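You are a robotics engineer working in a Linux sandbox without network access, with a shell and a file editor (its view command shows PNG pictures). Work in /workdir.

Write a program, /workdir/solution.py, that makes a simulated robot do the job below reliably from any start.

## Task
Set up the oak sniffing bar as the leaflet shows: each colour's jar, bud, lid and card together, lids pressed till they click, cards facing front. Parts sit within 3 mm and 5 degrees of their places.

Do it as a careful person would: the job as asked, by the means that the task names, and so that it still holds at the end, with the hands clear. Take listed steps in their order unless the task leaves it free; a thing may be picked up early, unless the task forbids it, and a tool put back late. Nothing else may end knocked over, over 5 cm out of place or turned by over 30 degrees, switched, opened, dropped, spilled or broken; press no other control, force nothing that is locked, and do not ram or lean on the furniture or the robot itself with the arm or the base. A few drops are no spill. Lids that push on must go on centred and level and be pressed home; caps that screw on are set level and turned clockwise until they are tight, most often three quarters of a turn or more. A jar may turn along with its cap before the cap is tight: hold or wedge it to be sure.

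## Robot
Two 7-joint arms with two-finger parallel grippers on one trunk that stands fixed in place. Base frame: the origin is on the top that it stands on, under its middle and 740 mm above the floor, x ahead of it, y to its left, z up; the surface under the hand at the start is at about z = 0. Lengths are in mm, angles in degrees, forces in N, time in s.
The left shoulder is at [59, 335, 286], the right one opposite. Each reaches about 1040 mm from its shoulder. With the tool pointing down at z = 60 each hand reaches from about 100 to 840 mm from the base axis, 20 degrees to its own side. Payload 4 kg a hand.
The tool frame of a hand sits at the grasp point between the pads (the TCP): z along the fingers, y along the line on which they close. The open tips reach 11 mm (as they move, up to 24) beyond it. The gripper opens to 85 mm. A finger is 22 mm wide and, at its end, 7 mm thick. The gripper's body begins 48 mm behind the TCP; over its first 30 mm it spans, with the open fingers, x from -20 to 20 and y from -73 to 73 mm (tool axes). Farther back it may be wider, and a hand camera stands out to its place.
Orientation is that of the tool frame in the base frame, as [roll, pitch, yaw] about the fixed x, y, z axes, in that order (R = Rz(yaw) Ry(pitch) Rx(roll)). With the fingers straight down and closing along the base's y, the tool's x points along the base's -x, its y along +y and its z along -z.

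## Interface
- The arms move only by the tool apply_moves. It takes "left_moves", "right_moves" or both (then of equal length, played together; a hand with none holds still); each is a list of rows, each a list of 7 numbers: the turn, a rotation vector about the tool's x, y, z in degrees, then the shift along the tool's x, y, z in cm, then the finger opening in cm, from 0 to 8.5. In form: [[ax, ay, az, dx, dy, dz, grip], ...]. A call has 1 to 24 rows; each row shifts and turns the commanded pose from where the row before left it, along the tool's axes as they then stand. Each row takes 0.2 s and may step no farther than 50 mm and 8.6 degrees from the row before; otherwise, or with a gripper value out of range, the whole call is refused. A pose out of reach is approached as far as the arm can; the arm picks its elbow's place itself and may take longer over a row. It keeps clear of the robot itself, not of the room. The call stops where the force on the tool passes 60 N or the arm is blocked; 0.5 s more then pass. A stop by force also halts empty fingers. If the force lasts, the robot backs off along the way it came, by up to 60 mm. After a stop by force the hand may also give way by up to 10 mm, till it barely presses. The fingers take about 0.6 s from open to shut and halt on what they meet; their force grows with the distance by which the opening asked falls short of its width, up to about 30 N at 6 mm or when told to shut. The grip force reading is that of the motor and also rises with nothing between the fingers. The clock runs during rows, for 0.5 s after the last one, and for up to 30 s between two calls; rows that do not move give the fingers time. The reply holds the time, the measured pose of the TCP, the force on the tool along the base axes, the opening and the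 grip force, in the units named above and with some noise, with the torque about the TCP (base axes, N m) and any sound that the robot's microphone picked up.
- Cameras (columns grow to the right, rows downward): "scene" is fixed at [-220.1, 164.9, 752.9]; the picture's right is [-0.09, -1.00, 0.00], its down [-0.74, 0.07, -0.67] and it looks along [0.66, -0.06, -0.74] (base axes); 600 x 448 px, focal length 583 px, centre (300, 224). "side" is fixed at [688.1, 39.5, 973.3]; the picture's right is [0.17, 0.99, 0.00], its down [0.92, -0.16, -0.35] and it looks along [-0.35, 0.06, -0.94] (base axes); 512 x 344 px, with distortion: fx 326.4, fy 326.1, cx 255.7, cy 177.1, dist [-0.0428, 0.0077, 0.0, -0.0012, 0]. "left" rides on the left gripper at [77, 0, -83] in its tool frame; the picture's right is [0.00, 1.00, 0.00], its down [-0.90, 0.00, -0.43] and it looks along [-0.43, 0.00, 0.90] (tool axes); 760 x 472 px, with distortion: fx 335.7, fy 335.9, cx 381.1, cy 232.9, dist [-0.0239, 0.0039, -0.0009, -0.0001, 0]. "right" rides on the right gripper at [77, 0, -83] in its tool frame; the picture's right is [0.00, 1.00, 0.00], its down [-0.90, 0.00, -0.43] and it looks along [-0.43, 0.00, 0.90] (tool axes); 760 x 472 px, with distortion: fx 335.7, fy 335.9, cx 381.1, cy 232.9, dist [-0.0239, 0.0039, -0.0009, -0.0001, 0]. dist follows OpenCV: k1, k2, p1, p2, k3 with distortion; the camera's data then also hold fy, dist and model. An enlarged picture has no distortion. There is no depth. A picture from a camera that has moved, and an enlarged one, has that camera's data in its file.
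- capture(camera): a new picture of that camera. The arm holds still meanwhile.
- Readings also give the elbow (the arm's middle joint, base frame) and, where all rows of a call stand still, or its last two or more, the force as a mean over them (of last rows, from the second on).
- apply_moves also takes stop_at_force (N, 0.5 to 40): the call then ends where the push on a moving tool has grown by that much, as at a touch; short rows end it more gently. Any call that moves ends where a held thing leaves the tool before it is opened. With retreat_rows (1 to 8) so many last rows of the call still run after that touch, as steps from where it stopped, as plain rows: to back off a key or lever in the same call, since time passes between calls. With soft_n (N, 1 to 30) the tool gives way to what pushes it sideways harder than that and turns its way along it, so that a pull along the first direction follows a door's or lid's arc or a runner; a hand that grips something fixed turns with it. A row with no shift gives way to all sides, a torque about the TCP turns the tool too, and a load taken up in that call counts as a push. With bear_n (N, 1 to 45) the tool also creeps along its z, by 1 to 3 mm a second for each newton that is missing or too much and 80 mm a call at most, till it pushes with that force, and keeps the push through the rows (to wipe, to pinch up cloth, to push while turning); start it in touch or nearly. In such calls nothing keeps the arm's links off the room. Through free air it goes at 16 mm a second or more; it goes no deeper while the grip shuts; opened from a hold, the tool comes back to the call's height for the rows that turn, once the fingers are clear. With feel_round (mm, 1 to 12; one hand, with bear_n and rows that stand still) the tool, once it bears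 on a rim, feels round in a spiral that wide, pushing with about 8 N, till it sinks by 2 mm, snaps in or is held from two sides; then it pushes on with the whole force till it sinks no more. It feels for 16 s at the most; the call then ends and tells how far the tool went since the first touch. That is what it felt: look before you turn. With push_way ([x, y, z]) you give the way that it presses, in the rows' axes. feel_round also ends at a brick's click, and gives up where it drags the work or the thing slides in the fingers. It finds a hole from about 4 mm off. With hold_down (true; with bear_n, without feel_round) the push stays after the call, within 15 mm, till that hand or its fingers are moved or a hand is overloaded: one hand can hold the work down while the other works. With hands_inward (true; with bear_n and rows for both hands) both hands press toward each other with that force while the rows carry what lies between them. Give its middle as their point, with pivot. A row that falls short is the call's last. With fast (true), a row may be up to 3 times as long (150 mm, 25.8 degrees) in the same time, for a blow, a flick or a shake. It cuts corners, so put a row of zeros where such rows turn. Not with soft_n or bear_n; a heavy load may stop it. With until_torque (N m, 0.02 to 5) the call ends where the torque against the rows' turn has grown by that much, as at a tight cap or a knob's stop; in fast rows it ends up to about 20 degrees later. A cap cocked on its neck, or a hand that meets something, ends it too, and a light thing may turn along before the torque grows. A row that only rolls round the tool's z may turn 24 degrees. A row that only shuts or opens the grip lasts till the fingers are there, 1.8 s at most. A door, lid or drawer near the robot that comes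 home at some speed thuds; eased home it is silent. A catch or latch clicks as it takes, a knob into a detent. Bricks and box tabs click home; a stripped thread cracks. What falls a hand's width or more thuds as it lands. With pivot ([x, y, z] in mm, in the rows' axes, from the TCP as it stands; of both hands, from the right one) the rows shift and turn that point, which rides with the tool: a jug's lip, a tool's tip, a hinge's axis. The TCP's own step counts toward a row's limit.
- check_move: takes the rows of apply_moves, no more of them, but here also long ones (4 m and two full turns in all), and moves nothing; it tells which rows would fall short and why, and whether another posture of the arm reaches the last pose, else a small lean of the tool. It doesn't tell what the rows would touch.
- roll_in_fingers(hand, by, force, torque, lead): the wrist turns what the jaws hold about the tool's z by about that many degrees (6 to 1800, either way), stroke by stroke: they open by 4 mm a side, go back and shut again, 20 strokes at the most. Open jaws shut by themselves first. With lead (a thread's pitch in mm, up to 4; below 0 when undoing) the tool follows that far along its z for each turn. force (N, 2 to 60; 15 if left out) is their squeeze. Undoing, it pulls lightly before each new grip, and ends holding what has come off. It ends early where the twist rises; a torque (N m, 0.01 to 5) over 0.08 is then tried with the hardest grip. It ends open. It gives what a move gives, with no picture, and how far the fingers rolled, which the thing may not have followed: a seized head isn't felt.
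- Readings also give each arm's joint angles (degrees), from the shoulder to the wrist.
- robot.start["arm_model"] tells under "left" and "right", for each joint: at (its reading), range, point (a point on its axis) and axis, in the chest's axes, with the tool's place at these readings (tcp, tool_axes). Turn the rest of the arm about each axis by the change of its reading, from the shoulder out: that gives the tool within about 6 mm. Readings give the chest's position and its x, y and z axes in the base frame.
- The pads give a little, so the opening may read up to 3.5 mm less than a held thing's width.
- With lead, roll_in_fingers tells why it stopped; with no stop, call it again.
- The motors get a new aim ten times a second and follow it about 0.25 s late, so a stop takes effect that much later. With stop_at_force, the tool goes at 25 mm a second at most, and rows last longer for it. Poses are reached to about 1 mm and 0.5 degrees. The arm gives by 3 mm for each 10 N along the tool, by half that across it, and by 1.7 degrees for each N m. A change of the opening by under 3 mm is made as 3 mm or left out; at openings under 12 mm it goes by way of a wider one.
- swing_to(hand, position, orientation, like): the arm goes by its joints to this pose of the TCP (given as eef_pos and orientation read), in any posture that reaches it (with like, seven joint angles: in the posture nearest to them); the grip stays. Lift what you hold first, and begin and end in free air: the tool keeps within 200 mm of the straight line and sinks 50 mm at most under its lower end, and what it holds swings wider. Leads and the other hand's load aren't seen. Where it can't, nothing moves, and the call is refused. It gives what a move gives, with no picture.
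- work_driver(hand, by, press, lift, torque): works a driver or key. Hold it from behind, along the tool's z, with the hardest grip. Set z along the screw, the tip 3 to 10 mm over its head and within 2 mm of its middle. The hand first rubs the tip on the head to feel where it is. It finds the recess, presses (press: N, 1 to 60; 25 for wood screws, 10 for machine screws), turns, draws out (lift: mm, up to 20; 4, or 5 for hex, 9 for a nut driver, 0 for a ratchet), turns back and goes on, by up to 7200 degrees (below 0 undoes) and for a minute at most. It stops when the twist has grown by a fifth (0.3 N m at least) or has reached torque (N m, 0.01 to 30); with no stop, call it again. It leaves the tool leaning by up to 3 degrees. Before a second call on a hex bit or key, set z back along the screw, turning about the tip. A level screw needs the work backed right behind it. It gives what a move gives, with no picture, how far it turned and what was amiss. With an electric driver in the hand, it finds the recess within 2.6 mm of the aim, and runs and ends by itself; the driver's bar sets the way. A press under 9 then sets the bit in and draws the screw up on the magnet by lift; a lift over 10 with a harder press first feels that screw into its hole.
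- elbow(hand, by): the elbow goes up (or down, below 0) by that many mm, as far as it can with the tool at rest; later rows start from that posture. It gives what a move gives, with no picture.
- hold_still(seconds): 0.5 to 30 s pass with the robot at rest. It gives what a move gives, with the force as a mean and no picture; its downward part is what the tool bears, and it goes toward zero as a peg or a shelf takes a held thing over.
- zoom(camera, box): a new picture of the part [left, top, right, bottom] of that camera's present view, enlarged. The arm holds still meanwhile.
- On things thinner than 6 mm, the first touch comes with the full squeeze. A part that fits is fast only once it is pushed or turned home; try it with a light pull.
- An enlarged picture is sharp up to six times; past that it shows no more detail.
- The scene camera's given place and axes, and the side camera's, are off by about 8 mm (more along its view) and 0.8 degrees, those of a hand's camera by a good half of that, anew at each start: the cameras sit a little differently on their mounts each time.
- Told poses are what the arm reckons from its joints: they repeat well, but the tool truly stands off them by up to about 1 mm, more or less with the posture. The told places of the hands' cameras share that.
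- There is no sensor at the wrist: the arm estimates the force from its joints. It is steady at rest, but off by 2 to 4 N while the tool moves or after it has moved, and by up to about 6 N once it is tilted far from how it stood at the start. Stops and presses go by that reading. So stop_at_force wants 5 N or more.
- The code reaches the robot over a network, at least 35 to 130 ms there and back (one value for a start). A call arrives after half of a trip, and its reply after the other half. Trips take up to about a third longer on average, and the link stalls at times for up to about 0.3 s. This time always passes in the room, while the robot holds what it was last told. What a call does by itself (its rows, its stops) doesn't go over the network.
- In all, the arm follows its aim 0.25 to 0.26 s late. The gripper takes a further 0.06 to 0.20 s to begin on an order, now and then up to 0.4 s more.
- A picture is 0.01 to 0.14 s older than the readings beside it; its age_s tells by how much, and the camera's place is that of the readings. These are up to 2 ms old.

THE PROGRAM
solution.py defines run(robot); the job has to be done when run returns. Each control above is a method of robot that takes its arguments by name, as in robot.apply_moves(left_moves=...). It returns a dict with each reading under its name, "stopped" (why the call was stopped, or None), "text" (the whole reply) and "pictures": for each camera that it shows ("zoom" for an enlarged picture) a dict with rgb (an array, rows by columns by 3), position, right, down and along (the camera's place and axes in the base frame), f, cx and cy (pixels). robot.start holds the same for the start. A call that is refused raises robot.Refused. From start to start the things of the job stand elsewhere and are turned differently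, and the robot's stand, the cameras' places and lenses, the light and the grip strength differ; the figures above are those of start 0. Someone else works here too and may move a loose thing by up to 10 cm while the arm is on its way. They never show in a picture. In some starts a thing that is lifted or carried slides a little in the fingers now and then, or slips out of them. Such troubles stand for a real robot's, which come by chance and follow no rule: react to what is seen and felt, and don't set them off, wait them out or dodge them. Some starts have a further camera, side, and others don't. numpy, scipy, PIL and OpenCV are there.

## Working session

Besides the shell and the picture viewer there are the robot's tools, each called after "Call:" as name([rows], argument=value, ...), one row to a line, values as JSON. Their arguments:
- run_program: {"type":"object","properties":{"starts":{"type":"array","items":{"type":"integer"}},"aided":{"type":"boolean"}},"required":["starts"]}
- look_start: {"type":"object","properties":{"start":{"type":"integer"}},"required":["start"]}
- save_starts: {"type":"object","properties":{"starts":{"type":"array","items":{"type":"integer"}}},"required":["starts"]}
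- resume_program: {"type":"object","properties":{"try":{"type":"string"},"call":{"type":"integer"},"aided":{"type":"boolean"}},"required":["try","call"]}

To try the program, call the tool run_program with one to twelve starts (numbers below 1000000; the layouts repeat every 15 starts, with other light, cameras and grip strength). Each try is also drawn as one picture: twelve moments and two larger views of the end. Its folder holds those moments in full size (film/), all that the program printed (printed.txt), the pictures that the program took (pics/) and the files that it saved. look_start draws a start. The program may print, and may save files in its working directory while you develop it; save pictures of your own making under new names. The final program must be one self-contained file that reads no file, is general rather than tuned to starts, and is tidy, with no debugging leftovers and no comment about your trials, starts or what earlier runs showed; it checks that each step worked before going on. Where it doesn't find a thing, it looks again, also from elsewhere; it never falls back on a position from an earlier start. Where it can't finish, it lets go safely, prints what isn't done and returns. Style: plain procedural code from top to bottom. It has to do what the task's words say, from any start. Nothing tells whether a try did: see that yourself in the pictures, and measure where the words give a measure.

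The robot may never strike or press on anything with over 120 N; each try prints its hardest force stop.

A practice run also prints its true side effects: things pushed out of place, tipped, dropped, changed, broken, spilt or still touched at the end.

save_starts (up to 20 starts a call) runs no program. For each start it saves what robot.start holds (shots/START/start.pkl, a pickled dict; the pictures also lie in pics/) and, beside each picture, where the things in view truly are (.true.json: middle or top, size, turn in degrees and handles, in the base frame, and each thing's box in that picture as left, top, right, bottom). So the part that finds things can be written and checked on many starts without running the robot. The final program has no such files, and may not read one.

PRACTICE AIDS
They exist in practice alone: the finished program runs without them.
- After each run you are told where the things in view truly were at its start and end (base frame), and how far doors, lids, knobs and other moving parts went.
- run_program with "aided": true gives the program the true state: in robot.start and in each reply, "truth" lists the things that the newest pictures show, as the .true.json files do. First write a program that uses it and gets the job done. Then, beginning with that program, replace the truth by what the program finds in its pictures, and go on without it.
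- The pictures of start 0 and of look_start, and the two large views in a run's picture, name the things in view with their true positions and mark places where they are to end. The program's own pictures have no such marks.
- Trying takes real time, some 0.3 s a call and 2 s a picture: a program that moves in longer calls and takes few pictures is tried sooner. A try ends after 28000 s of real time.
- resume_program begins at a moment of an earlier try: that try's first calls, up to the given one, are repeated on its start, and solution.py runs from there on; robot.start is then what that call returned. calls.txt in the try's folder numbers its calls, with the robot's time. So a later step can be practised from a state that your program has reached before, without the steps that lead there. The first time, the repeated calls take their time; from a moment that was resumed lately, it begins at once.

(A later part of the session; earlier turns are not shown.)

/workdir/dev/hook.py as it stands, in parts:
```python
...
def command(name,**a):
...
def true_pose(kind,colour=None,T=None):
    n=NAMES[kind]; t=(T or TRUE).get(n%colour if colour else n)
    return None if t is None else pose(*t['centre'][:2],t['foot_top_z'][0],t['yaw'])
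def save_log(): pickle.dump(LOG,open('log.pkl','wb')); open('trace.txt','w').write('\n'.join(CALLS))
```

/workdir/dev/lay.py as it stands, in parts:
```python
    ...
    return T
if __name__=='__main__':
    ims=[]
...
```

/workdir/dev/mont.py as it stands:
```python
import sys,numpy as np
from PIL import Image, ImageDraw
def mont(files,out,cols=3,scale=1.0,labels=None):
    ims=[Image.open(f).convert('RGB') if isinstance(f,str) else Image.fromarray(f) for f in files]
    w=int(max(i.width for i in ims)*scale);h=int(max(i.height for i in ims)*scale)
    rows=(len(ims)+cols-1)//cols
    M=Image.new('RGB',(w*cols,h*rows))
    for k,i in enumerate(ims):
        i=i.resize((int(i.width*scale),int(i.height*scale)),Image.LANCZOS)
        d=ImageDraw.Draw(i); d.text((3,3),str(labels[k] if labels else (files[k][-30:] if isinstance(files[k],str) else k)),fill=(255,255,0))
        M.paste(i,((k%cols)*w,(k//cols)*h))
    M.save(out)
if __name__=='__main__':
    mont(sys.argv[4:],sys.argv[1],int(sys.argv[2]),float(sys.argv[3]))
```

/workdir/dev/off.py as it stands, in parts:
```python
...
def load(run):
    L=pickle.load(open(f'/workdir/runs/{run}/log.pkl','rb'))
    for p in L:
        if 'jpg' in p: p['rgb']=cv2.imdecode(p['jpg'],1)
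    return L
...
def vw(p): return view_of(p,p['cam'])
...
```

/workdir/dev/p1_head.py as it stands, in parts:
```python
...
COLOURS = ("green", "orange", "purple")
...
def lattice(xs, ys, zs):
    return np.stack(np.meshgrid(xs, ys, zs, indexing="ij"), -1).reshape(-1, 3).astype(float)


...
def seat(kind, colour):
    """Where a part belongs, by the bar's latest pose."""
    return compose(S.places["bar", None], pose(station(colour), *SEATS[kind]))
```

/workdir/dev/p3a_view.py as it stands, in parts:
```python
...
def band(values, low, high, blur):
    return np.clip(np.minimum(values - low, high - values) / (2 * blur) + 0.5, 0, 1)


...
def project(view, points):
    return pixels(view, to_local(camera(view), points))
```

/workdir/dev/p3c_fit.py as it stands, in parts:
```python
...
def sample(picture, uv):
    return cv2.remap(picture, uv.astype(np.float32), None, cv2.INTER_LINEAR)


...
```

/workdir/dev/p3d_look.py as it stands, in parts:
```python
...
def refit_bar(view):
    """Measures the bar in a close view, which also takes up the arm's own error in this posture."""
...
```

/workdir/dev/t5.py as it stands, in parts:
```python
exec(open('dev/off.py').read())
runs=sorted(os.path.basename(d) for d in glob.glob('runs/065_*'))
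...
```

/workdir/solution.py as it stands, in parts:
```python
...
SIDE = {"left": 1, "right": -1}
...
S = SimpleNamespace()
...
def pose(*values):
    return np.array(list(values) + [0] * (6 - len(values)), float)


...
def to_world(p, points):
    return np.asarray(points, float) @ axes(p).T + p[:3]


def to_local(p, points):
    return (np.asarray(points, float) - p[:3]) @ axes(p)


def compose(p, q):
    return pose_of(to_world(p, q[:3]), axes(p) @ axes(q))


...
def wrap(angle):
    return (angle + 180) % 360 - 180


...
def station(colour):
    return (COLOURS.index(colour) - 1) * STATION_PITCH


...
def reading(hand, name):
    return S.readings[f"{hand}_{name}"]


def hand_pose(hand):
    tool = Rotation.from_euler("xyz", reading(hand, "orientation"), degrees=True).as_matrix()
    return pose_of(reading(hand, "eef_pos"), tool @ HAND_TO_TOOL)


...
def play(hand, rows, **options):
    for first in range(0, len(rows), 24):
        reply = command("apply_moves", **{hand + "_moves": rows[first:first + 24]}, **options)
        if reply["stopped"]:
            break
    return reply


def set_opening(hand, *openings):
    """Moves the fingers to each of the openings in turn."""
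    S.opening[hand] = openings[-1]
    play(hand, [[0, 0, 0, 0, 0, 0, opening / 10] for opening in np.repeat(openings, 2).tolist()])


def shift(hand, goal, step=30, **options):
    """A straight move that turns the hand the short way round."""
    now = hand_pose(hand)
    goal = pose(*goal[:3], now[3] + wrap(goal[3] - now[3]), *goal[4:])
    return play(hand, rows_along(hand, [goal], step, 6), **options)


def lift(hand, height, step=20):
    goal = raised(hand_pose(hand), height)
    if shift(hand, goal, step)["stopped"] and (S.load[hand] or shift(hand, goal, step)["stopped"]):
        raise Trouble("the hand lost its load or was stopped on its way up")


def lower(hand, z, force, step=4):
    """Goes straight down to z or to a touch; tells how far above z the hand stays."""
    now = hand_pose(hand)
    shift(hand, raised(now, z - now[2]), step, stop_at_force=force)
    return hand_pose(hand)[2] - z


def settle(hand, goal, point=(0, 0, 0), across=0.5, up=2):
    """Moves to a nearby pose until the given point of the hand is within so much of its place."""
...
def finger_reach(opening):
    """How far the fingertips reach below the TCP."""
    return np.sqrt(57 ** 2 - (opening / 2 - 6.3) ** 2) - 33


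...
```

View /workdir/dev/m1.png

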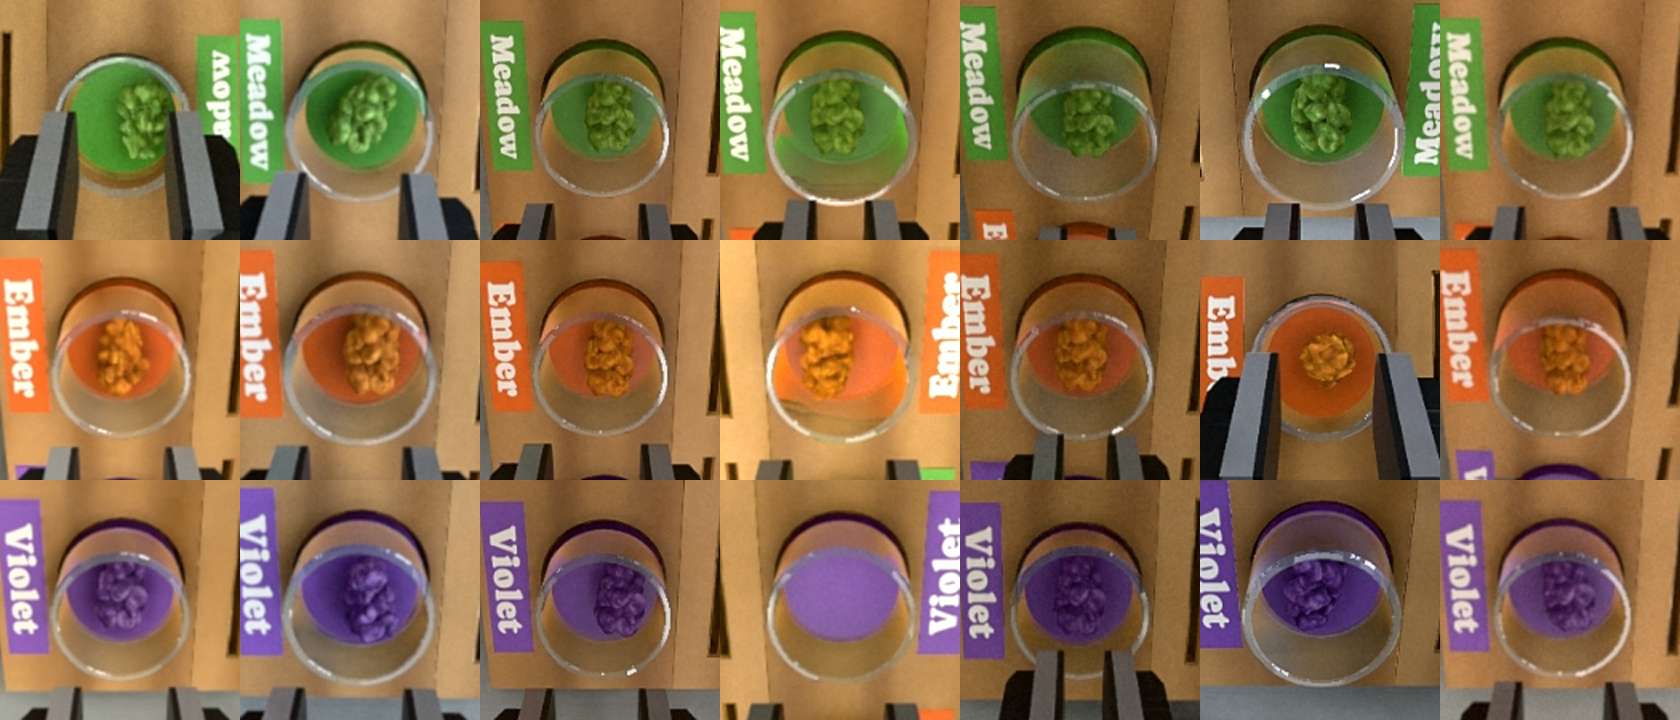

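```bash
cd /workdir && cat > dev/x6.py <<'EOF'

def run(robot):
    S.robot,S.readings,S.clicks=robot,robot.start,0
    S.load=dict.fromkeys(SIDE); S.places={}; S.done=set(); S.mount=dict.fromkeys(SIDE,pose())
    S.active=h=min(SIDE,key=lambda h:reading(h,'finger_gap')); S.opening={k:85 for k in SIDE}; S.opening[h]=20
    rng=np.random.default_rng(1)
    def T(c,log=False):
        S.tag='top '+c
        for t in (command('capture',camera=h) if log else robot.capture(camera=h))['truth']: TRUE[t['name']]=t
        t=TRUE[c+' bud']; s=compose(true_pose('bar'),pose(station(c),-8,35))
        return s,np.r_[to_local(s,t['centre'])-[0,0,9.5],wrap(2*(t['yaw']-s[3]))/2,t['tilt']]
    def f(o): return '%.0f,%.0f y%d t%d'%(o[0],o[1],o[3],o[4])
    for c in ('purple','orange','green'):
        s,o=T(c); H=hand_pose(h); yaw=s[3]+180*round(wrap(H[3]-s[3])/180)
        def at(x,y,z,turn=0): return pose(*to_world(s,(x,y,z+finger_reach(S.opening[h]))),yaw+turn)
        set_opening(h,38); shift(h,at(0,0,50)); settle(h,at(0,0,40)); lower(h,at(0,0,27)[2],6,2); e=hand_pose(h)[2]-at(0,0,32)[2]; lift(h,15); set_opening(h,0)
        print(c,'rim %.1f'%e)
        for mode in ('b2','b3','d.8','d1.2','d1.6','V'):
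            shift(h,compose(at(0,0,50),pose(58))); s,o=T(c,True)
            x,y=np.clip(o[0],-4.5,4.5),np.clip(o[1],-6.5,6.5)
            t=np.r_[rng.uniform(-2,2),rng.choice((-4,4))-y/2,rng.uniform(-12,12)] if mode!='d1.6' else np.r_[0,1,7]
            if mode=='V':
                set_opening(h,13); shift(h,at(0,0,50)); settle(h,at(0,0,37),across=.4); shift(h,at(0,0,21),3,stop_at_force=8); settle(h,at(0,0,20.5),across=.4)
                shift(h,at(0,0,16+e),.7); F=reading(h,'ft_force')[2]; z=hand_pose(h)[2]-at(0,0,e)[2]; t*=0
            else:
                shift(h,at(x,y,50)); settle(h,at(x,y,37),across=.5); shift(h,at(x,y,21),3,stop_at_force=8)
                d=(t[0]+x-o[0],t[1]+y-o[1])
                if mode[0]=='b':
                    n=int(mode[1]); play(h,[[0]*7]*6,bear_n=n); z=hand_pose(h)[2]-at(0,0,e)[2]
                    g=at(*d,0,t[2]-o[3]); g[2]=hand_pose(h)[2]; shift(h,g,1,bear_n=n)
                else:
                    z0=19+e-float(mode[1:]); shift(h,at(x,y,z0),.7); z=hand_pose(h)[2]-at(0,0,e)[2]; shift(h,at(*d,z0,t[2]-o[3]),1)
                F=reading(h,'ft_force')[2]
            z2=hand_pose(h)[2]-at(0,0,e)[2]
            lift(h,34,5); _,o3=T(c)
            print(' ',mode,f(o),'want %.0f,%.0f y%d'%tuple(t),'z%.1f %.1f F%.0f'%(z,z2,F),f(o3))
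        shift(h,compose(at(0,0,50),pose(58))); T(c,True)
    save_log()
EOF
cat dev/p[1-4]*.py dev/hook.py dev/x6.py > solution.py; for s in 15 23 24 25 27 43; do echo $s $(grep 'set_opening<let_go_of_bud' runs/065_start$s/trace.txt | tail -1 | cut -c1-60); done
```

```text
15 513 set_opening<let_go_of_bud<put<set_up r [ 337.1 41.2
23 667 set_opening<let_go_of_bud<put<set_up r [ 363.6 -142.
24 454 set_opening<let_go_of_bud<put<set_up r [ 419.2 -123.8
25 498 set_opening<let_go_of_bud<put<set_up l [434.5 -98.7 90.
27 416 set_opening<let_go_of_bud<put<set_up r [ 429.8 -175.4
43 361 set_opening<let_go_of_bud<put<set_up r [ 355.2 -121.1
```

Call:
resume_program(try="065_start44", call=458, aided=true)

```text
start 44: the program ran to its end; ended at 931 s after 227 calls; force stops 0; side effects: none; picture: runs/068_start44/film.png
truly, at the start (base frame, mm): oak jar bar middle [371.0, -55.0, 14.0], turned -30.0 degrees; green sniffing jar middle [71.0, -68.0, 26.0], turned -7.0 degrees; green bud middle [440.0, -396.0, 14.0], turned 36.0 degrees; green name card middle [592.0, -254.0, 63.0], turned -31.0 degrees; orange sniffing jar middle [188.0, 78.0, 26.0], turned -66.0 degrees; orange bud middle [372.0, -329.0, 14.0], turned 50.0 degrees; orange name card middle [611.0, -222.0, 63.0], turned -31.0 degrees; purple sniffing jar middle [126.0, -13.0, 26.0], turned -45.0 degrees; purple bud middle [406.0, -363.0, 14.0], turned 64.0 degrees; purple name card middle [572.0, -287.0, 63.0], turned -31.0 degrees; green lens lid middle [273.0, 157.0, 8.0], turned -43.0 degrees; orange lens lid middle [60.0, 125.0, 8.0], turned -74.0 degrees; purple lens lid middle [155.0, 179.0, 8.0], turned -69.0 degrees; sample tray middle [406.0, -363.0, 4.0], turned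 -44.0 degrees; card holder middle [591.0, -255.0, 13.0], turned -31.0 degrees; leaflet middle [567.0, 105.0, 133.0], turned -40.0 degrees
truly, at the end (base frame, mm): oak jar bar middle [371.0, -55.0, 14.0], turned -30.0 degrees; green sniffing jar middle [283.0, -13.0, 41.0], turned -86.0 degrees; green bud middle [284.0, -14.0, 45.0], turned 153.0 degrees; green name card middle [592.0, -254.0, 63.0], turned -31.0 degrees; orange sniffing jar middle [368.0, -62.0, 41.0], turned 47.0 degrees; orange bud middle [366.0, -62.0, 45.0], turned 150.0 degrees; orange name card middle [611.0, -222.0, 63.0], turned -31.0 degrees; purple sniffing jar middle [450.0, -110.0, 41.0], turned -165.0 degrees; purple bud middle [450.0, -109.0, 44.0], turned 150.0 degrees; purple name card middle [572.0, -287.0, 63.0], turned -31.0 degrees; green lens lid middle [273.0, 157.0, 8.0], turned -43.0 degrees; orange lens lid middle [60.0, 125.0, 8.0], turned -74.0 degrees; purple lens lid middle [155.0, 179.0, 8.0], turned -69.0 degrees; leaflet middle [567.0, 105.0, 133.0], turned -40.0 degrees; sample tray middle [406.0, -363.0, 4.0], turned -44.0 degrees; card holder middle [591.0, -255.0, 13.0], turned -31.0 degrees
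purple rim -0.1
  b2 -0,8 y1 t60 want 0,1 y-8 z17.4 16.0 F1 1,0 y-8 t60
  b3 1,0 y-8 t60 want 2,4 y-4 z16.0 15.5 F3 1,3 y-5 t60
  d.8 1,3 y-5 t60 want -0,-5 y-2 z17.9 17.9 F1 -1,-4 y-2 t60
  d1.2 -1,-4 y-2 t60 want 0,6 y-11 z18.1 18.2 F-0 1,5 y-11 t60
  d1.6 1,5 y-11 t60 want 0,1 y7 z17.5 18.2 F-1 -0,2 y1 t60
  V -0,2 y1 t60 want 0,0 y0 z16.8 16.8 F-0 -1,1 y0 t60
orange rim -0.2
  b2 -1,7 y0 t60 want 1,1 y-4 z18.7 18.3 F0 1,6 y-3 t60
  b3 1,6 y-3 t60 want -0,1 y-2 z17.5 17.2 F2 -1,2 y-3 t60
  d.8 -1,2 y-3 t60 want -1,-5 y-5 z19.2 18.4 F-1 -1,-5 y-6 t60
  d1.2 -1,-5 y-6 t60 want 1,-1 y0 z18.8 17.7 F1 0,-2 y0 t60
  d1.6 0,-2 y0 t60 want 0,1 y7 z18.6 17.6 F2 -0,1 y7 t60
  V -0,1 y7 t60 want 0,-0 y0 z16.1 16.1 F1 -1,-1 y0 t60
green rim 0.0
  b2 -5,1 y3 t0 want 1,-5 y-5 z18.5 16.9 F2 0,-6 y-6 t0
  b3 0,-6 y-6 t0 want -1,7 y11 z17.1 16.6 F3 -1,5 y11 t0
  d.8 -1,5 y11 t0 want 0,-7 y2 z18.3 18.2 F0 -1,-6 y3 t0
  d1.2 -1,-6 y3 t0 want 1,-1 y2 z18.5 18.0 F1 1,-1 y3 t0
  d1.6 1,-1 y3 t0 want 0,1 y7 z17.9 17.6 F2 -0,1 y7 t0
  V -0,1 y7 t0 want 0,-0 y0 z16.8 16.8 F1 0,0 y3 t0
```

```bash
cd /workdir && cat > dev/t8.py <<'EOF'
exec(open('dev/off.py').read())
def tops(run,orig):
    O=pickle.load(open(f'runs/{orig}/log.pkl','rb')); S.mount={h:[p['mount'] for p in O if p['cam']==h][-1] for h in SIDE}
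    for p in load(run):
        if p['tag'].startswith('top'):
            c=p['tag'].split()[1]; T=p['truth']; v=vw(p)
            S.places={('bar',None):true_pose('bar',None,T)}; refit_bar(v); s=seat('bud',c)
            t=T[c+' bud']; ts=compose(true_pose('bar',None,T),pose(station(c),-8,35))
            bar=true_pose('bar',None,T); 
            yield v,c,s,np.r_[to_local(s,t['centre'])[:2],wrap(2*(t['yaw']-s[3]))/2,t['tilt']]
def patch(v,s,z=10,r=26,step=.25):
    g=np.arange(-r,r,step); P=lattice(g,g,[z]).reshape(len(g),len(g),3)
    return sample(v.soft,project(v,to_world(s,P)))
if __name__=='__main__':
    tiles=[np.clip(patch(v,s)*150,0,255).astype(np.uint8) for v,c,s,t in tops('068_start44','065_start44')]
    cv2.imwrite('dev/m1.png',np.vstack([np.hstack(tiles[i:i+7]) for i in(0,7,14)])[...,::-1])
EOF
python3 dev/t8.py
```

```text
(no output)
```

View /workdir/dev/m1.png

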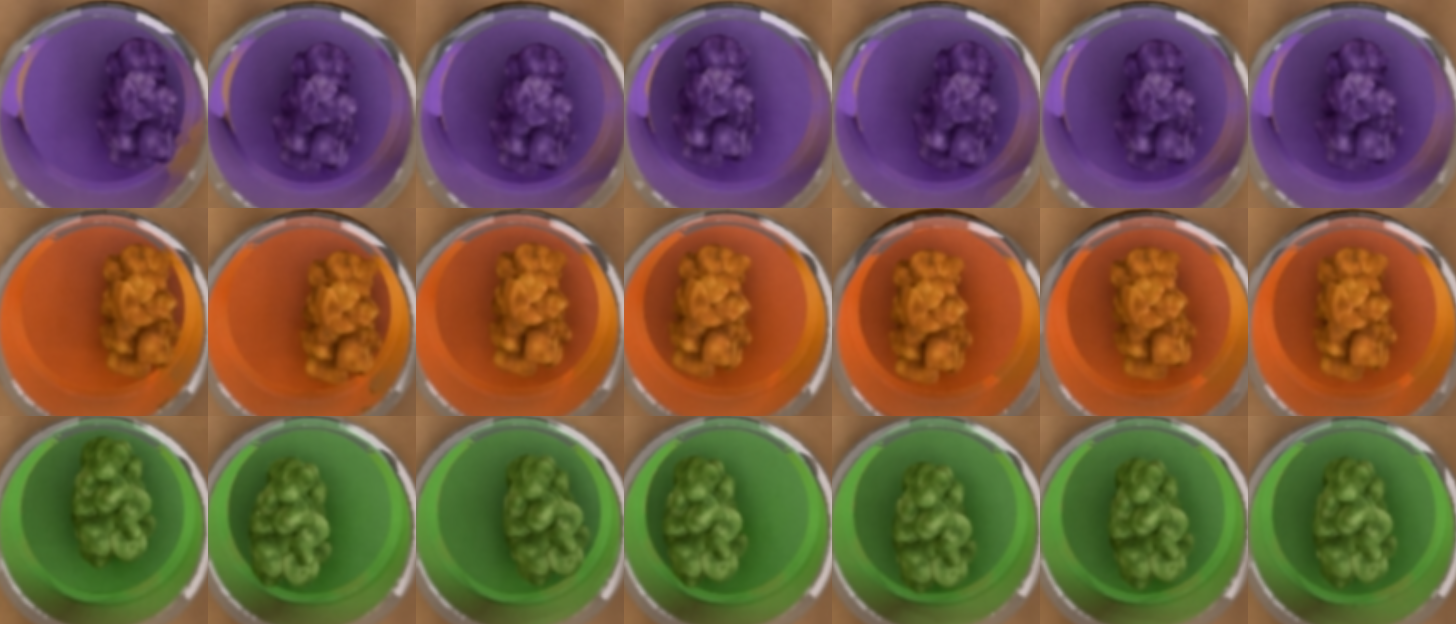

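```bash
cd /workdir && cat > dev/t9.py <<'EOF'
src8=open('dev/t8.py').read().split("if __name__")[0]; exec(src8)
def bud_in_jar(view,colour,a=1,b=3,R=19.5,cap=.03,dbg=None,ax=(16,10)):
    grid=np.arange(-24,24.1,.5); x,y=np.meshgrid(grid,grid,indexing='ij')
    patch=np.log(sample(view.soft,project(view,to_world(seat('bud',colour),np.dstack([x,y,10+0*x])))).sum(2)+.05)
    rough=np.abs(cv2.GaussianBlur(patch,(0,0),a)-cv2.GaussianBlur(patch,(0,0),b))
    floor=np.hypot(x,y)<R
    level=np.sqrt(np.prod(np.percentile(rough[floor],(35,80))))
    votes=(np.minimum(rough/level,2)-1)*floor
    best=[]
    for yaw in range(-90,90,3):
        u,v,_=to_local(pose(0,0,0,yaw),np.dstack([x,y,0*x])).transpose(2,0,1)
        k=band(np.hypot(u/ax[0],v/ax[1]),-1,1,.1)
        sc=cv2.filter2D(votes,-1,k,borderType=cv2.BORDER_CONSTANT); i=sc.argmax()
        best.append((sc.flat[i]/k.sum(),x.flat[i],y.flat[i],yaw))
    if dbg is not None: dbg.append(np.clip(votes*127+128,0,255).astype(np.uint8))
    return np.array(max(best)),level
if __name__=='__main__':
    D=[]
    for run,orig in [r.split(':') for r in sys.argv[1:]]:
        for v,c,s,t in tops(run,orig): D.append((v,c,dict(S.places),dict(S.mount),t))
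    for kw in (dict(),dict(a=.7,b=2),dict(a=1.5,b=4),dict(R=18.5),dict(R=20.5),dict(ax=(17,11)),dict(ax=(17,9))):
        E={c:[] for c in COLOURS}; dbg=[]
        for v,c,S.places,S.mount,t in D:
            r,l=bud_in_jar(v,c,dbg=dbg,**kw); E[c].append(np.r_[r[1:]-t[:3],r[0],l*100])
        print(kw)
        for c in COLOURS: e=np.array(E[c]); print('  ',c[0],e.mean(0).round(1),e.std(0).round(1),np.abs(e).max(0)[:3].round(1))
        if not kw: cv2.imwrite('dev/m1.png',cv2.resize(np.vstack([np.hstack(dbg[i:i+7]) for i in range(0,len(dbg)-6,7)]),None,fx=1.5,fy=1.5))
EOF
python3 dev/t9.py 068_start44:065_start44
```

```text
{}
   g [2.  0.4 4.6 0.5 3.4] [ 1.2  1.1 11.2  0.   0.1] [ 4.6  2.3 26.9]
   o [-0.7  0.5  7.9  0.5  2.4] [0.7 0.4 4.3 0.  0.3] [ 1.8  1.  11.9]
   p [ 0.7 -0.   4.2  0.6  2.6] [0.7 0.4 2.9 0.  0.2] [1.8 0.7 8.9]
{'a': 0.7, 'b': 2}
   g [1.1 0.1 2.9 0.6 2.2] [0.9 0.4 6.4 0.  0.1] [2.7 0.8 9.1]
   o [-0.7  0.3  7.1  0.6  1.6] [0.5 0.3 4.1 0.  0.1] [ 1.4  1.  11.9]
   p [0.1 0.  4.6 0.6 1.7] [0.6 0.2 2.7 0.  0.1] [1.3 0.4 8.9]
{'a': 1.5, 'b': 4}
   g [ 2.2 -0.5  4.6  0.5  4. ] [ 1.2  1.4 23.   0.   0.2] [ 4.1  2.8 38.9]
   o [-0.7  0.6 10.9  0.5  3. ] [0.9 0.2 4.  0.1 0.4] [ 2.3  1.  14.9]
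   p [0.5 0.3 5.5 0.6 3. ] [1.  0.4 4.6 0.  0.2] [ 1.9  0.8 11.9]
{'R': 18.5}
   g [1.7 0.8 0.8 0.5 3.5] [0.7 0.3 6.6 0.  0.2] [ 2.7  1.1 11.1]
   o [-0.6  0.3  7.5  0.5  2.6] [0.7 0.4 4.9 0.  0.4] [ 1.8  0.7 11.9]
   p [0.3 0.1 5.1 0.5 2.7] [0.4 0.6 4.1 0.  0.2] [0.9 1.2 8.9]
{'R': 20.5}
   g [ 3.2  0.1 -1.8  0.5  3.4] [ 1.4  1.4 14.   0.   0.1] [ 5.1  3.3 23.9]
   o [-0.9  0.6  7.9  0.5  2.3] [0.8 0.3 4.3 0.  0.2] [ 2.3  1.  11.9]
   p [0.6 0.1 5.1 0.6 2.5] [0.8 0.3 1.9 0.  0.1] [1.8 0.6 8.9]
{'ax': (17, 11)}
   g [ 1.5 -0.4  0.3  0.5  3.4] [0.5 0.4 3.5 0.  0.1] [2.2 1.3 6.1]
   o [-0.2  0.3  2.8  0.5  2.4] [0.5 0.3 4.7 0.  0.3] [0.8 0.7 6.1]
   p [ 1.3 -0.1  0.8  0.5  2.6] [0.6 0.2 2.8 0.  0.2] [2.  0.5 4.9]
{'ax': (17, 9)}
   g [1.4 1.1 2.1 0.5 3.4] [0.6 0.4 5.1 0.  0.1] [2.1 1.6 8.9]
   o [-0.6  0.2  5.8  0.5  2.4] [0.8 0.9 9.8 0.  0.3] [ 1.8  1.2 15.1]
   p [ 0.5 -0.2  4.2  0.6  2.6] [0.5 0.7 4.9 0.  0.2] [ 1.4  1.2 10.9]
```

```bash
cd /workdir && grep -E '^(82[6-9]|83[0-5]|103[89]|104[0-7]) ' runs/066_start43/trace.txt | cut -c1-200; grep -l 'passed its limit' runs/0[56]*/trace.txt; for f in $(grep -l 'passed its limit' runs/0[56][0-5]*/trace.txt | tail -3); do echo $f; grep -B7 -m1 'passed its limit' $f | cut -c1-140; done
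```

```text
826 shift<run<<module><_run_code r [ 428.9 -223.2   28.4 -134.9   -0.2    0.4] gap 31.6/0.1 ask 31.0 F[0.6, 0.1, -0.2] q[-27, 81, -90, 116, 82, 86, -43]   
827 set_opening<run<<module><_run_code r [ 428.9 -223.3   28.2 -134.9   -0.2    0.4] gap 25.5/0.0 ask 25.6 F[0.6, 0.1, -0.3] q[-27, 82, -90, 116, 83, 86, -43]   
828 shift<run<<module><_run_code r [ 424.7 -218.6   35.9 -135.     0.5   14.9] gap 25.5/0.0 ask 25.6 F[0.9, 1.0, 0.6] q[-17, 76, -85, 123, 89, 91, -60]   
829 shift<settle<run<<module> r [ 421.7 -215.9   37.4 -134.9    0.1   28.8] gap 25.5/0.0 ask 25.6 F[6.0, -5.0, 11.3] q[-4, 73, -76, 126, 91, 97, -74]   
830 shift<settle<run<<module> r [ 421.5 -215.6   36.7 -134.9    0.5   28.5] gap 25.5/0.5 ask 25.6 F[9.1, -10.3, 19.7] q[-4, 72, -76, 126, 91, 96, -74]   
831 shift<settle<run<<module> r [ 422.  -215.3   37.  -134.6    0.9   28.7] gap 25.5/0.2 ask 25.6 F[11.5, -16.7, 28.1] q[-4, 72, -75, 126, 92, 95, -75]   
832 shift<settle<run<<module> r [ 421.7 -215.4   37.3 -134.7    0.8   28.9] gap 25.5/1.1 ask 25.6 F[14.6, -22.2, 39.5] q[-3, 71, -74, 126, 91, 94, -75]   
833 shift<settle<run<<module> r [ 421.7 -214.6   37.3 -134.4    0.9   26.6] gap 25.5/0.1 ask 25.6 F[1.9, 0.2, 0.0] q[-5, 70, -75, 126, 91, 92, -73] stopped in row 1 (right hand): the force on the tool
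834 set_opening<run<<module><_run_code r [ 421.6 -215.2   37.2 -134.5    0.2   29.3] gap 19.7/0.1 ask 20.0 F[0.6, 0.2, -0.4] q[-3, 70, -73, 126, 91, 93, -75]   
835 set_opening<run<<module><_run_code r [ 421.7 -215.3   37.2 -134.5    0.2   29.3] gap 19.7/0.1 ask 19.9 F[0.9, 0.3, -0.9] q[-3, 70, -73, 126, 91, 93, -75]   
1038 shift<lower<feel_ground<run r [ 415.7 -210.3   23.7 -136.     0.2    0. ] gap 30.3/0.4 ask 31.0 F[-1.1, 0.9, 0.7] q[-26, 77, -85, 118, 81, 80, -47] stopped in row 12 (right hand): the force on th
1039 shift<run<<module><_run_code r [ 415.4 -210.    28.2 -136.     0.3    0. ] gap 30.3/0.1 ask 31.0 F[-0.4, 1.7, -1.2] q[-26, 77, -85, 118, 81, 80, -47]   
1040 set_opening<run<<module><_run_code r [ 415.3 -210.    28.1 -136.     0.3    0. ] gap 25.2/0.2 ask 25.6 F[-0.5, 1.6, -1.5] q[-26, 77, -85, 118, 81, 80, -47]   
1041 shift<run<<module><_run_code r [ 411.2 -205.7   36.  -136.1    0.    15.1] gap 25.2/0.1 ask 25.6 F[-0.2, 1.0, -0.9] q[-13, 70, -79, 123, 86, 84, -63]   
1042 shift<settle<run<<module> r [ 412.1 -206.3   44.2 -136.3    1.1   27. ] gap 24.5/0.0 ask 25.6 F[8.2, -18.0, 26.5] q[-3, 68, -74, 126, 88, 91, -76]   
1043 shift<settle<run<<module> r [ 412.8 -206.5   45.4 -136.1    1.4   26.8] gap 25.2/0.0 ask 25.6 F[-0.1, -1.3, -0.2] q[-3, 68, -74, 126, 88, 90, -76] stopped in row 2 (right hand): the force on the 
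1044 shift<settle<run<<module> r [ 413.4 -206.4   45.9 -135.8    1.4   28.4] gap 24.5/0.1 ask 25.6 F[8.2, -17.6, 30.0] q[-2, 67, -73, 126, 89, 91, -77]   
1045 shift<settle<run<<module> r [ 413.3 -206.9   46.3 -136.1    1.7   27.3] gap 25.2/0.1 ask 25.6 F[0.6, 1.2, 0.3] q[-3, 67, -74, 126, 88, 90, -76] stopped in row 2 (right hand): the force on the too
1046 shift<settle<run<<module> r [ 413.5 -206.3   45.8 -135.9    1.2   28.3] gap 24.5/0.1 ask 25.6 F[9.1, -15.8, 30.9] q[-2, 67, -73, 126, 88, 91, -77]   
1047 set_opening<run<<module><_run_code r [ 412.4 -204.7   46.4 -135.9    1.4   28.2] gap 18.7/0.0 ask 20.0 F[6.6, -14.9, 32.8] q[-1, 67, -73, 126, 88, 91, -77]   
```

```bash
cd /workdir && grep -H 'stopped in row' runs/0[4-6]*/trace.txt | grep -v '<lower\|^runs/066' | grep -v 'force on the tool change' | cut -c1-215 | tail -12
```

```text
runs/065_start26/trace.txt:367 shift<lift<press<set_up r [344.5 -79.  119.7 -51.3  -0.1  -0. ] gap 38.0/0.0 ask 38.0 F[-1.5, -0.1, -3.3] q[3, 37, -56, 113, 41, 51, 46] stopped in row 2 (right hand): the held thing l
runs/065_start26/trace.txt:403 shift<lift<press<set_up r [ 404.4 -153.1  119.5  -51.5   -0.1   -0.3] gap 38.0/0.0 ask 38.0 F[-1.4, 0.1, -2.3] q[-8, 37, -53, 111, 38, 51, 63] stopped in row 2 (right hand): the held t
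runs/065_start27/trace.txt:95 follow<approach<carry<put l [279.3 -64.1 117.4 159.   -0.6   0.1] gap 38.9/0.0 ask 0.0 F[-0.5, -0.2, -0.6] q[72, 32, 18, 101, -13, 48, -26] stopped in row 16 (left hand): the held thing
runs/065_start27/trace.txt:481 shift<lift<press<set_up r [ 356.6 -120.7  110.2  -36.2   -0.4    0. ] gap 38.5/0.1 ask 38.0 F[2.4, 1.3, -1.7] q[71, 30, 49, 119, 147, -44, -37] stopped in row 2 (right hand): the held 
runs/065_start27/trace.txt:521 shift<lift<press<set_up r [ 433.2 -177.6  123.   -36.3    0.     0.2] gap 38.5/0.0 ask 38.0 F[1.5, -2.3, -0.6] q[56, 33, 49, 111, 147, -50, -25] stopped in row 3 (right hand): the held
runs/065_start43/trace.txt:288 set_opening<pinch<pinch<fetch r [ 288.7 -313.2   34.8 -115.9  -10.     0.1] gap 20.4/0.1 ask 20.6 F[-2.6, 0.3, 0.7] q[-26, 47, -59, 139, 70, 49, -26] stopped in row 4 (right hand): the
runs/065_start43/trace.txt:392 shift<lift<press<set_up r [223.   16.8 114.6 -46.4   0.   -0.2] gap 37.7/0.1 ask 38.0 F[-0.5, 0.6, -2.3] q[19, 52, -76, 112, 57, 66, 12] stopped in row 2 (right hand): the held thing l
runs/065_start43/trace.txt:468 shift<lift<press<set_up r [ 355.8 -122.8  115.5  -46.4    0.    -0.1] gap 38.4/0.0 ask 38.0 F[-0.8, 0.8, -1.1] q[-12, 54, -81, 116, 59, 68, 38] stopped in row 2 (right hand): the held 
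runs/065_start44/trace.txt:357 set_opening<pinch<pinch<fetch r [ 405.  -362.5   35.5 -114.3    0.2   -0.3] gap 20.8/0.0 ask 20.4 F[-1.1, 0.0, -0.9] q[-37, 43, -45, 123, 55, 36, 17] stopped in row 4 (right hand): the
runs/065_start44/trace.txt:487 shift<lift<press<set_up r [283.6 -14.2 124.1 -30.1   0.2  -0.2] gap 33.6/0.1 ask 38.0 F[-1.1, 0.4, -1.0] q[9, 50, -75, 111, 54, 65, 42] stopped in row 3 (right hand): the held thing le
runs/065_start44/trace.txt:517 shift<lift<press<set_up r [365.8 -61.8 118.2 -30.1   0.   -0.1] gap 38.4/0.1 ask 38.0 F[0.0, -0.5, -1.1] q[-2, 52, -74, 108, 56, 66, 56] stopped in row 2 (right hand): the held thing l
runs/065_start44/trace.txt:545 shift<lift<press<set_up r [ 449.1 -111.2  120.3  -29.9    0.1   -0.1] gap 35.6/0.1 ask 38.0 F[-1.0, -1.4, -0.3] q[-10, 55, -73, 100, 56, 70, 71] stopped in row 3 (right hand): the held
```

```bash
cd /workdir && for f in runs/0*/trace.txt; do awk -v f=$f '/set_opening<pinch/ && /stopped/ && /force/ {print f": "substr($0,1,230)}' $f; done | tail; grep -h '!! stopped' runs/0[45]*/printed.txt runs/06[0-5]*/printed.txt | cut -c1-100 | sed 's/stopped [0-9]*//; s/row [0-9]*//' | sort | uniq -c; grep -l 'passed' runs/0*/printed.txt
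```

```text
runs/062_start27/trace.txt: 567 set_opening<pinch<pinch<fetch r [ 496.5 -320.5   45.1  -11.4   -9.9   -0.1] gap 12.2/0.1 ask 12.4 F[1.3, -1.8, 0.0] q[-3, 35, -8, 117, 24, 19, 142] stopped in row 4 (right hand): the force on the tool passed   
      1   !!  stopped in  (left hand): the force on the tool passed its limit a
      1   !!  stopped in  (left hand): the held thing left the tool; the comma
      5   !!  stopped in  (right hand): it sank and bears again, or is held fro
      1   !!  stopped in  (right hand): the force on the tool passed its limit 
      1   !!  stopped in  (right hand): the held thing left the tool; the comma
      1 1.7 21.6/0.0 z-1 | 3.5 21.6/0.0 z0 | 5.7 21.6/0.1 z1 | 5.8 21.6/0.2 z5 | 5.8 21.6/0.0 z15 | 5.8 21.6
      1 5.8 21.6/0.1 z2 | 5.9 21.6/0.5 z43 |   !!  stopped in  (right hand): the force on the
      1 a13.4 1.2 0.8 f1.0  |a12.5 1.3 1.4 f1.3  |a12.6 1.2 0.9 f0.5  |a12.9 1.6 1.3 f1.3  |a13.1 1.2 0.8 f0
runs/042_start3/printed.txt
runs/047_start3/printed.txt
runs/062_start27/printed.txt
runs/063_start15/printed.txt
runs/066_start43/printed.txt
```

```bash
cd /workdir && grep -B12 -A2 -E '^567 ' runs/062_start27/trace.txt | cut -c1-135; grep -h passed runs/063_start15/printed.txt; grep -B9 -A2 'passed' runs/063_start15/trace.txt | cut -c1-150
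```

```text
555 shift<pinch<pinch<fetch r [ 497.2 -320.9   34.8  -11.5  -10.1    0. ] gap 31.0/0.0 ask 31.0 F[2.2, -0.3, -1.5] q[-2, 37, -7, 118, 2
556 set_opening<pinch<pinch<fetch r [ 498.  -320.6   34.8  -11.4  -10.1    0. ] gap 25.6/0.1 ask 26.0 F[2.1, 0.1, -1.7] q[-2, 37, -7, 1
557 shift<settle<pinch<pinch r [ 496.5 -320.7   44.6  -11.4  -10.1    0. ] gap 25.6/0.0 ask 26.0 F[3.2, 0.1, 0.6] q[-3, 35, -8, 117, 24
558 shift<settle<pinch<pinch r [ 498.  -321.5   44.9  -11.4  -10.1    0. ] gap 25.6/0.1 ask 26.0 F[3.2, 0.1, 0.3] q[-3, 35, -8, 117, 24
559 shift<settle<pinch<pinch r [ 497.7 -319.8   44.6  -11.4  -10.1    0. ] gap 25.6/0.1 ask 26.0 F[3.2, -0.4, 0.6] q[-3, 35, -8, 117, 2
560 set_opening<pinch<pinch<fetch r [ 497.8 -319.8   45.1  -11.4  -10.1    0. ] gap 13.0/0.2 ask 13.2 F[2.7, -0.3, 1.1] q[-3, 35, -8, 1
561 set_opening<pinch<pinch<fetch r [ 497.6 -319.8   44.9  -11.4  -10.    -0.1] gap 13.3/0.7 ask 13.1 F[2.5, 0.3, -0.1] q[-3, 35, -8, 1
562 set_opening<pinch<pinch<fetch r [ 497.5 -319.8   44.9  -11.4  -10.    -0.1] gap 13.3/0.4 ask 13.0 F[2.6, 0.3, -0.7] q[-3, 35, -8, 1
563 set_opening<pinch<pinch<fetch r [ 498.2 -320.    44.7  -11.4  -10.    -0.1] gap 13.3/0.9 ask 12.9 F[2.9, 0.1, -0.1] q[-3, 35, -8, 1
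564 set_opening<pinch<pinch<fetch r [ 498.1 -320.    44.6  -11.4  -10.    -0.1] gap 13.3/0.1 ask 12.8 F[2.2, -0.5, 0.1] q[-3, 35, -8, 1
565 set_opening<pinch<pinch<fetch r [ 498.1 -320.1   45.1  -11.4  -10.    -0.1] gap 12.2/0.0 ask 12.6 F[2.8, -1.2, 0.9] q[-3, 35, -8, 1
566 set_opening<pinch<pinch<fetch r [ 498.  -320.1   45.   -11.9  -10.    -0.1] gap 12.2/0.0 ask 12.5 F[2.9, -2.1, 0.6] q[-3, 35, -8, 1
567 set_opening<pinch<pinch<fetch r [ 496.5 -320.5   45.1  -11.4   -9.9   -0.1] gap 12.2/0.1 ask 12.4 F[1.3, -1.8, 0.0] q[-3, 35, -8, 1
568 set_opening<pinch<pinch<fetch r [ 497.  -320.    44.8  -11.3   -9.9   -0.2] gap 12.2/0.1 ask 12.2 F[1.4, -1.3, 0.9] q[-3, 35, -8, 1
569 set_opening<pinch<pinch<fetch r [ 497.  -320.    44.8  -11.3   -9.9   -0.2] gap 12.2/0.1 ask 12.1 F[1.4, -1.4, 0.6] q[-3, 35, -8, 1
  !! stopped 387 stopped in row 4 (left hand): the force on the tool passed its limit a
378 set_opening<run<<module><_run_code l [ 92.9  50.9  45.1 145.1 -10.3   0.1] gap 13.5/0.0 ask 13.4 F[0.0, 0.1, 1.0] q[63, 32, -16, 129, 3, 26, -46] 
379 set_opening<run<<module><_run_code l [ 92.9  50.9  45.1 145.1 -10.3   0.1] gap 13.5/0.0 ask 13.3 F[-0.1, 0.0, 1.0] q[63, 32, -16, 129, 3, 26, -46]
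380 set_opening<run<<module><_run_code l [ 93.   50.7  45.4 145.1 -10.3   0.1] gap 12.8/0.3 ask 13.2 F[-0.4, -0.9, 1.1] q[63, 32, -16, 129, 3, 26, -46
381 set_opening<run<<module><_run_code l [ 93.1  50.7  45.4 145.1 -10.3   0.1] gap 12.8/0.0 ask 13.1 F[-0.2, -0.5, 0.7] q[63, 32, -16, 129, 3, 26, -46
382 set_opening<run<<module><_run_code l [ 93.1  50.7  45.4 145.1 -10.3   0.1] gap 12.8/0.0 ask 12.9 F[-0.3, -0.6, 0.6] q[63, 32, -16, 129, 3, 26, -46
383 set_opening<run<<module><_run_code l [ 93.   50.7  45.4 145.1 -10.3   0.1] gap 12.8/0.0 ask 12.8 F[-0.4, -0.5, 0.4] q[63, 32, -16, 129, 3, 26, -46
384 set_opening<run<<module><_run_code l [ 93.   50.7  45.3 145.1 -10.3   0.1] gap 12.8/0.0 ask 12.7 F[-0.5, -0.5, 0.5] q[63, 32, -16, 129, 3, 26, -46
385 set_opening<run<<module><_run_code l [ 93.   50.8  45.3 145.1 -10.3   0.1] gap 12.8/0.4 ask 12.6 F[-0.4, -0.4, 0.5] q[63, 32, -16, 129, 3, 26, -46
386 set_opening<run<<module><_run_code l [ 93.1  50.6  45.7 145.1 -10.3   0.1] gap 12.0/0.7 ask 12.4 F[-0.6, -1.0, 1.0] q[63, 32, -16, 129, 3, 26, -46
387 set_opening<run<<module><_run_code l [ 92.7  51.   46.  145.1 -10.3   0.1] gap 12.0/0.1 ask 12.3 F[-1.6, -1.2, 2.0] q[63, 32, -16, 129, 3, 27, -46
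388 set_opening<run<<module><_run_code l [ 92.8  50.9  46.1 145.1 -10.3   0.1] gap 12.0/0.0 ask 12.2 F[-1.4, -0.8, 1.7] q[63, 32, -16, 129, 3, 27, -46
389 set_opening<run<<module><_run_code l [ 92.7  50.9  46.1 145.1 -10.3   0.1] gap 12.0/0.1 ask 12.1 F[-1.4, -1.0, 1.8] q[63, 32, -16, 129, 3, 27, -46
```

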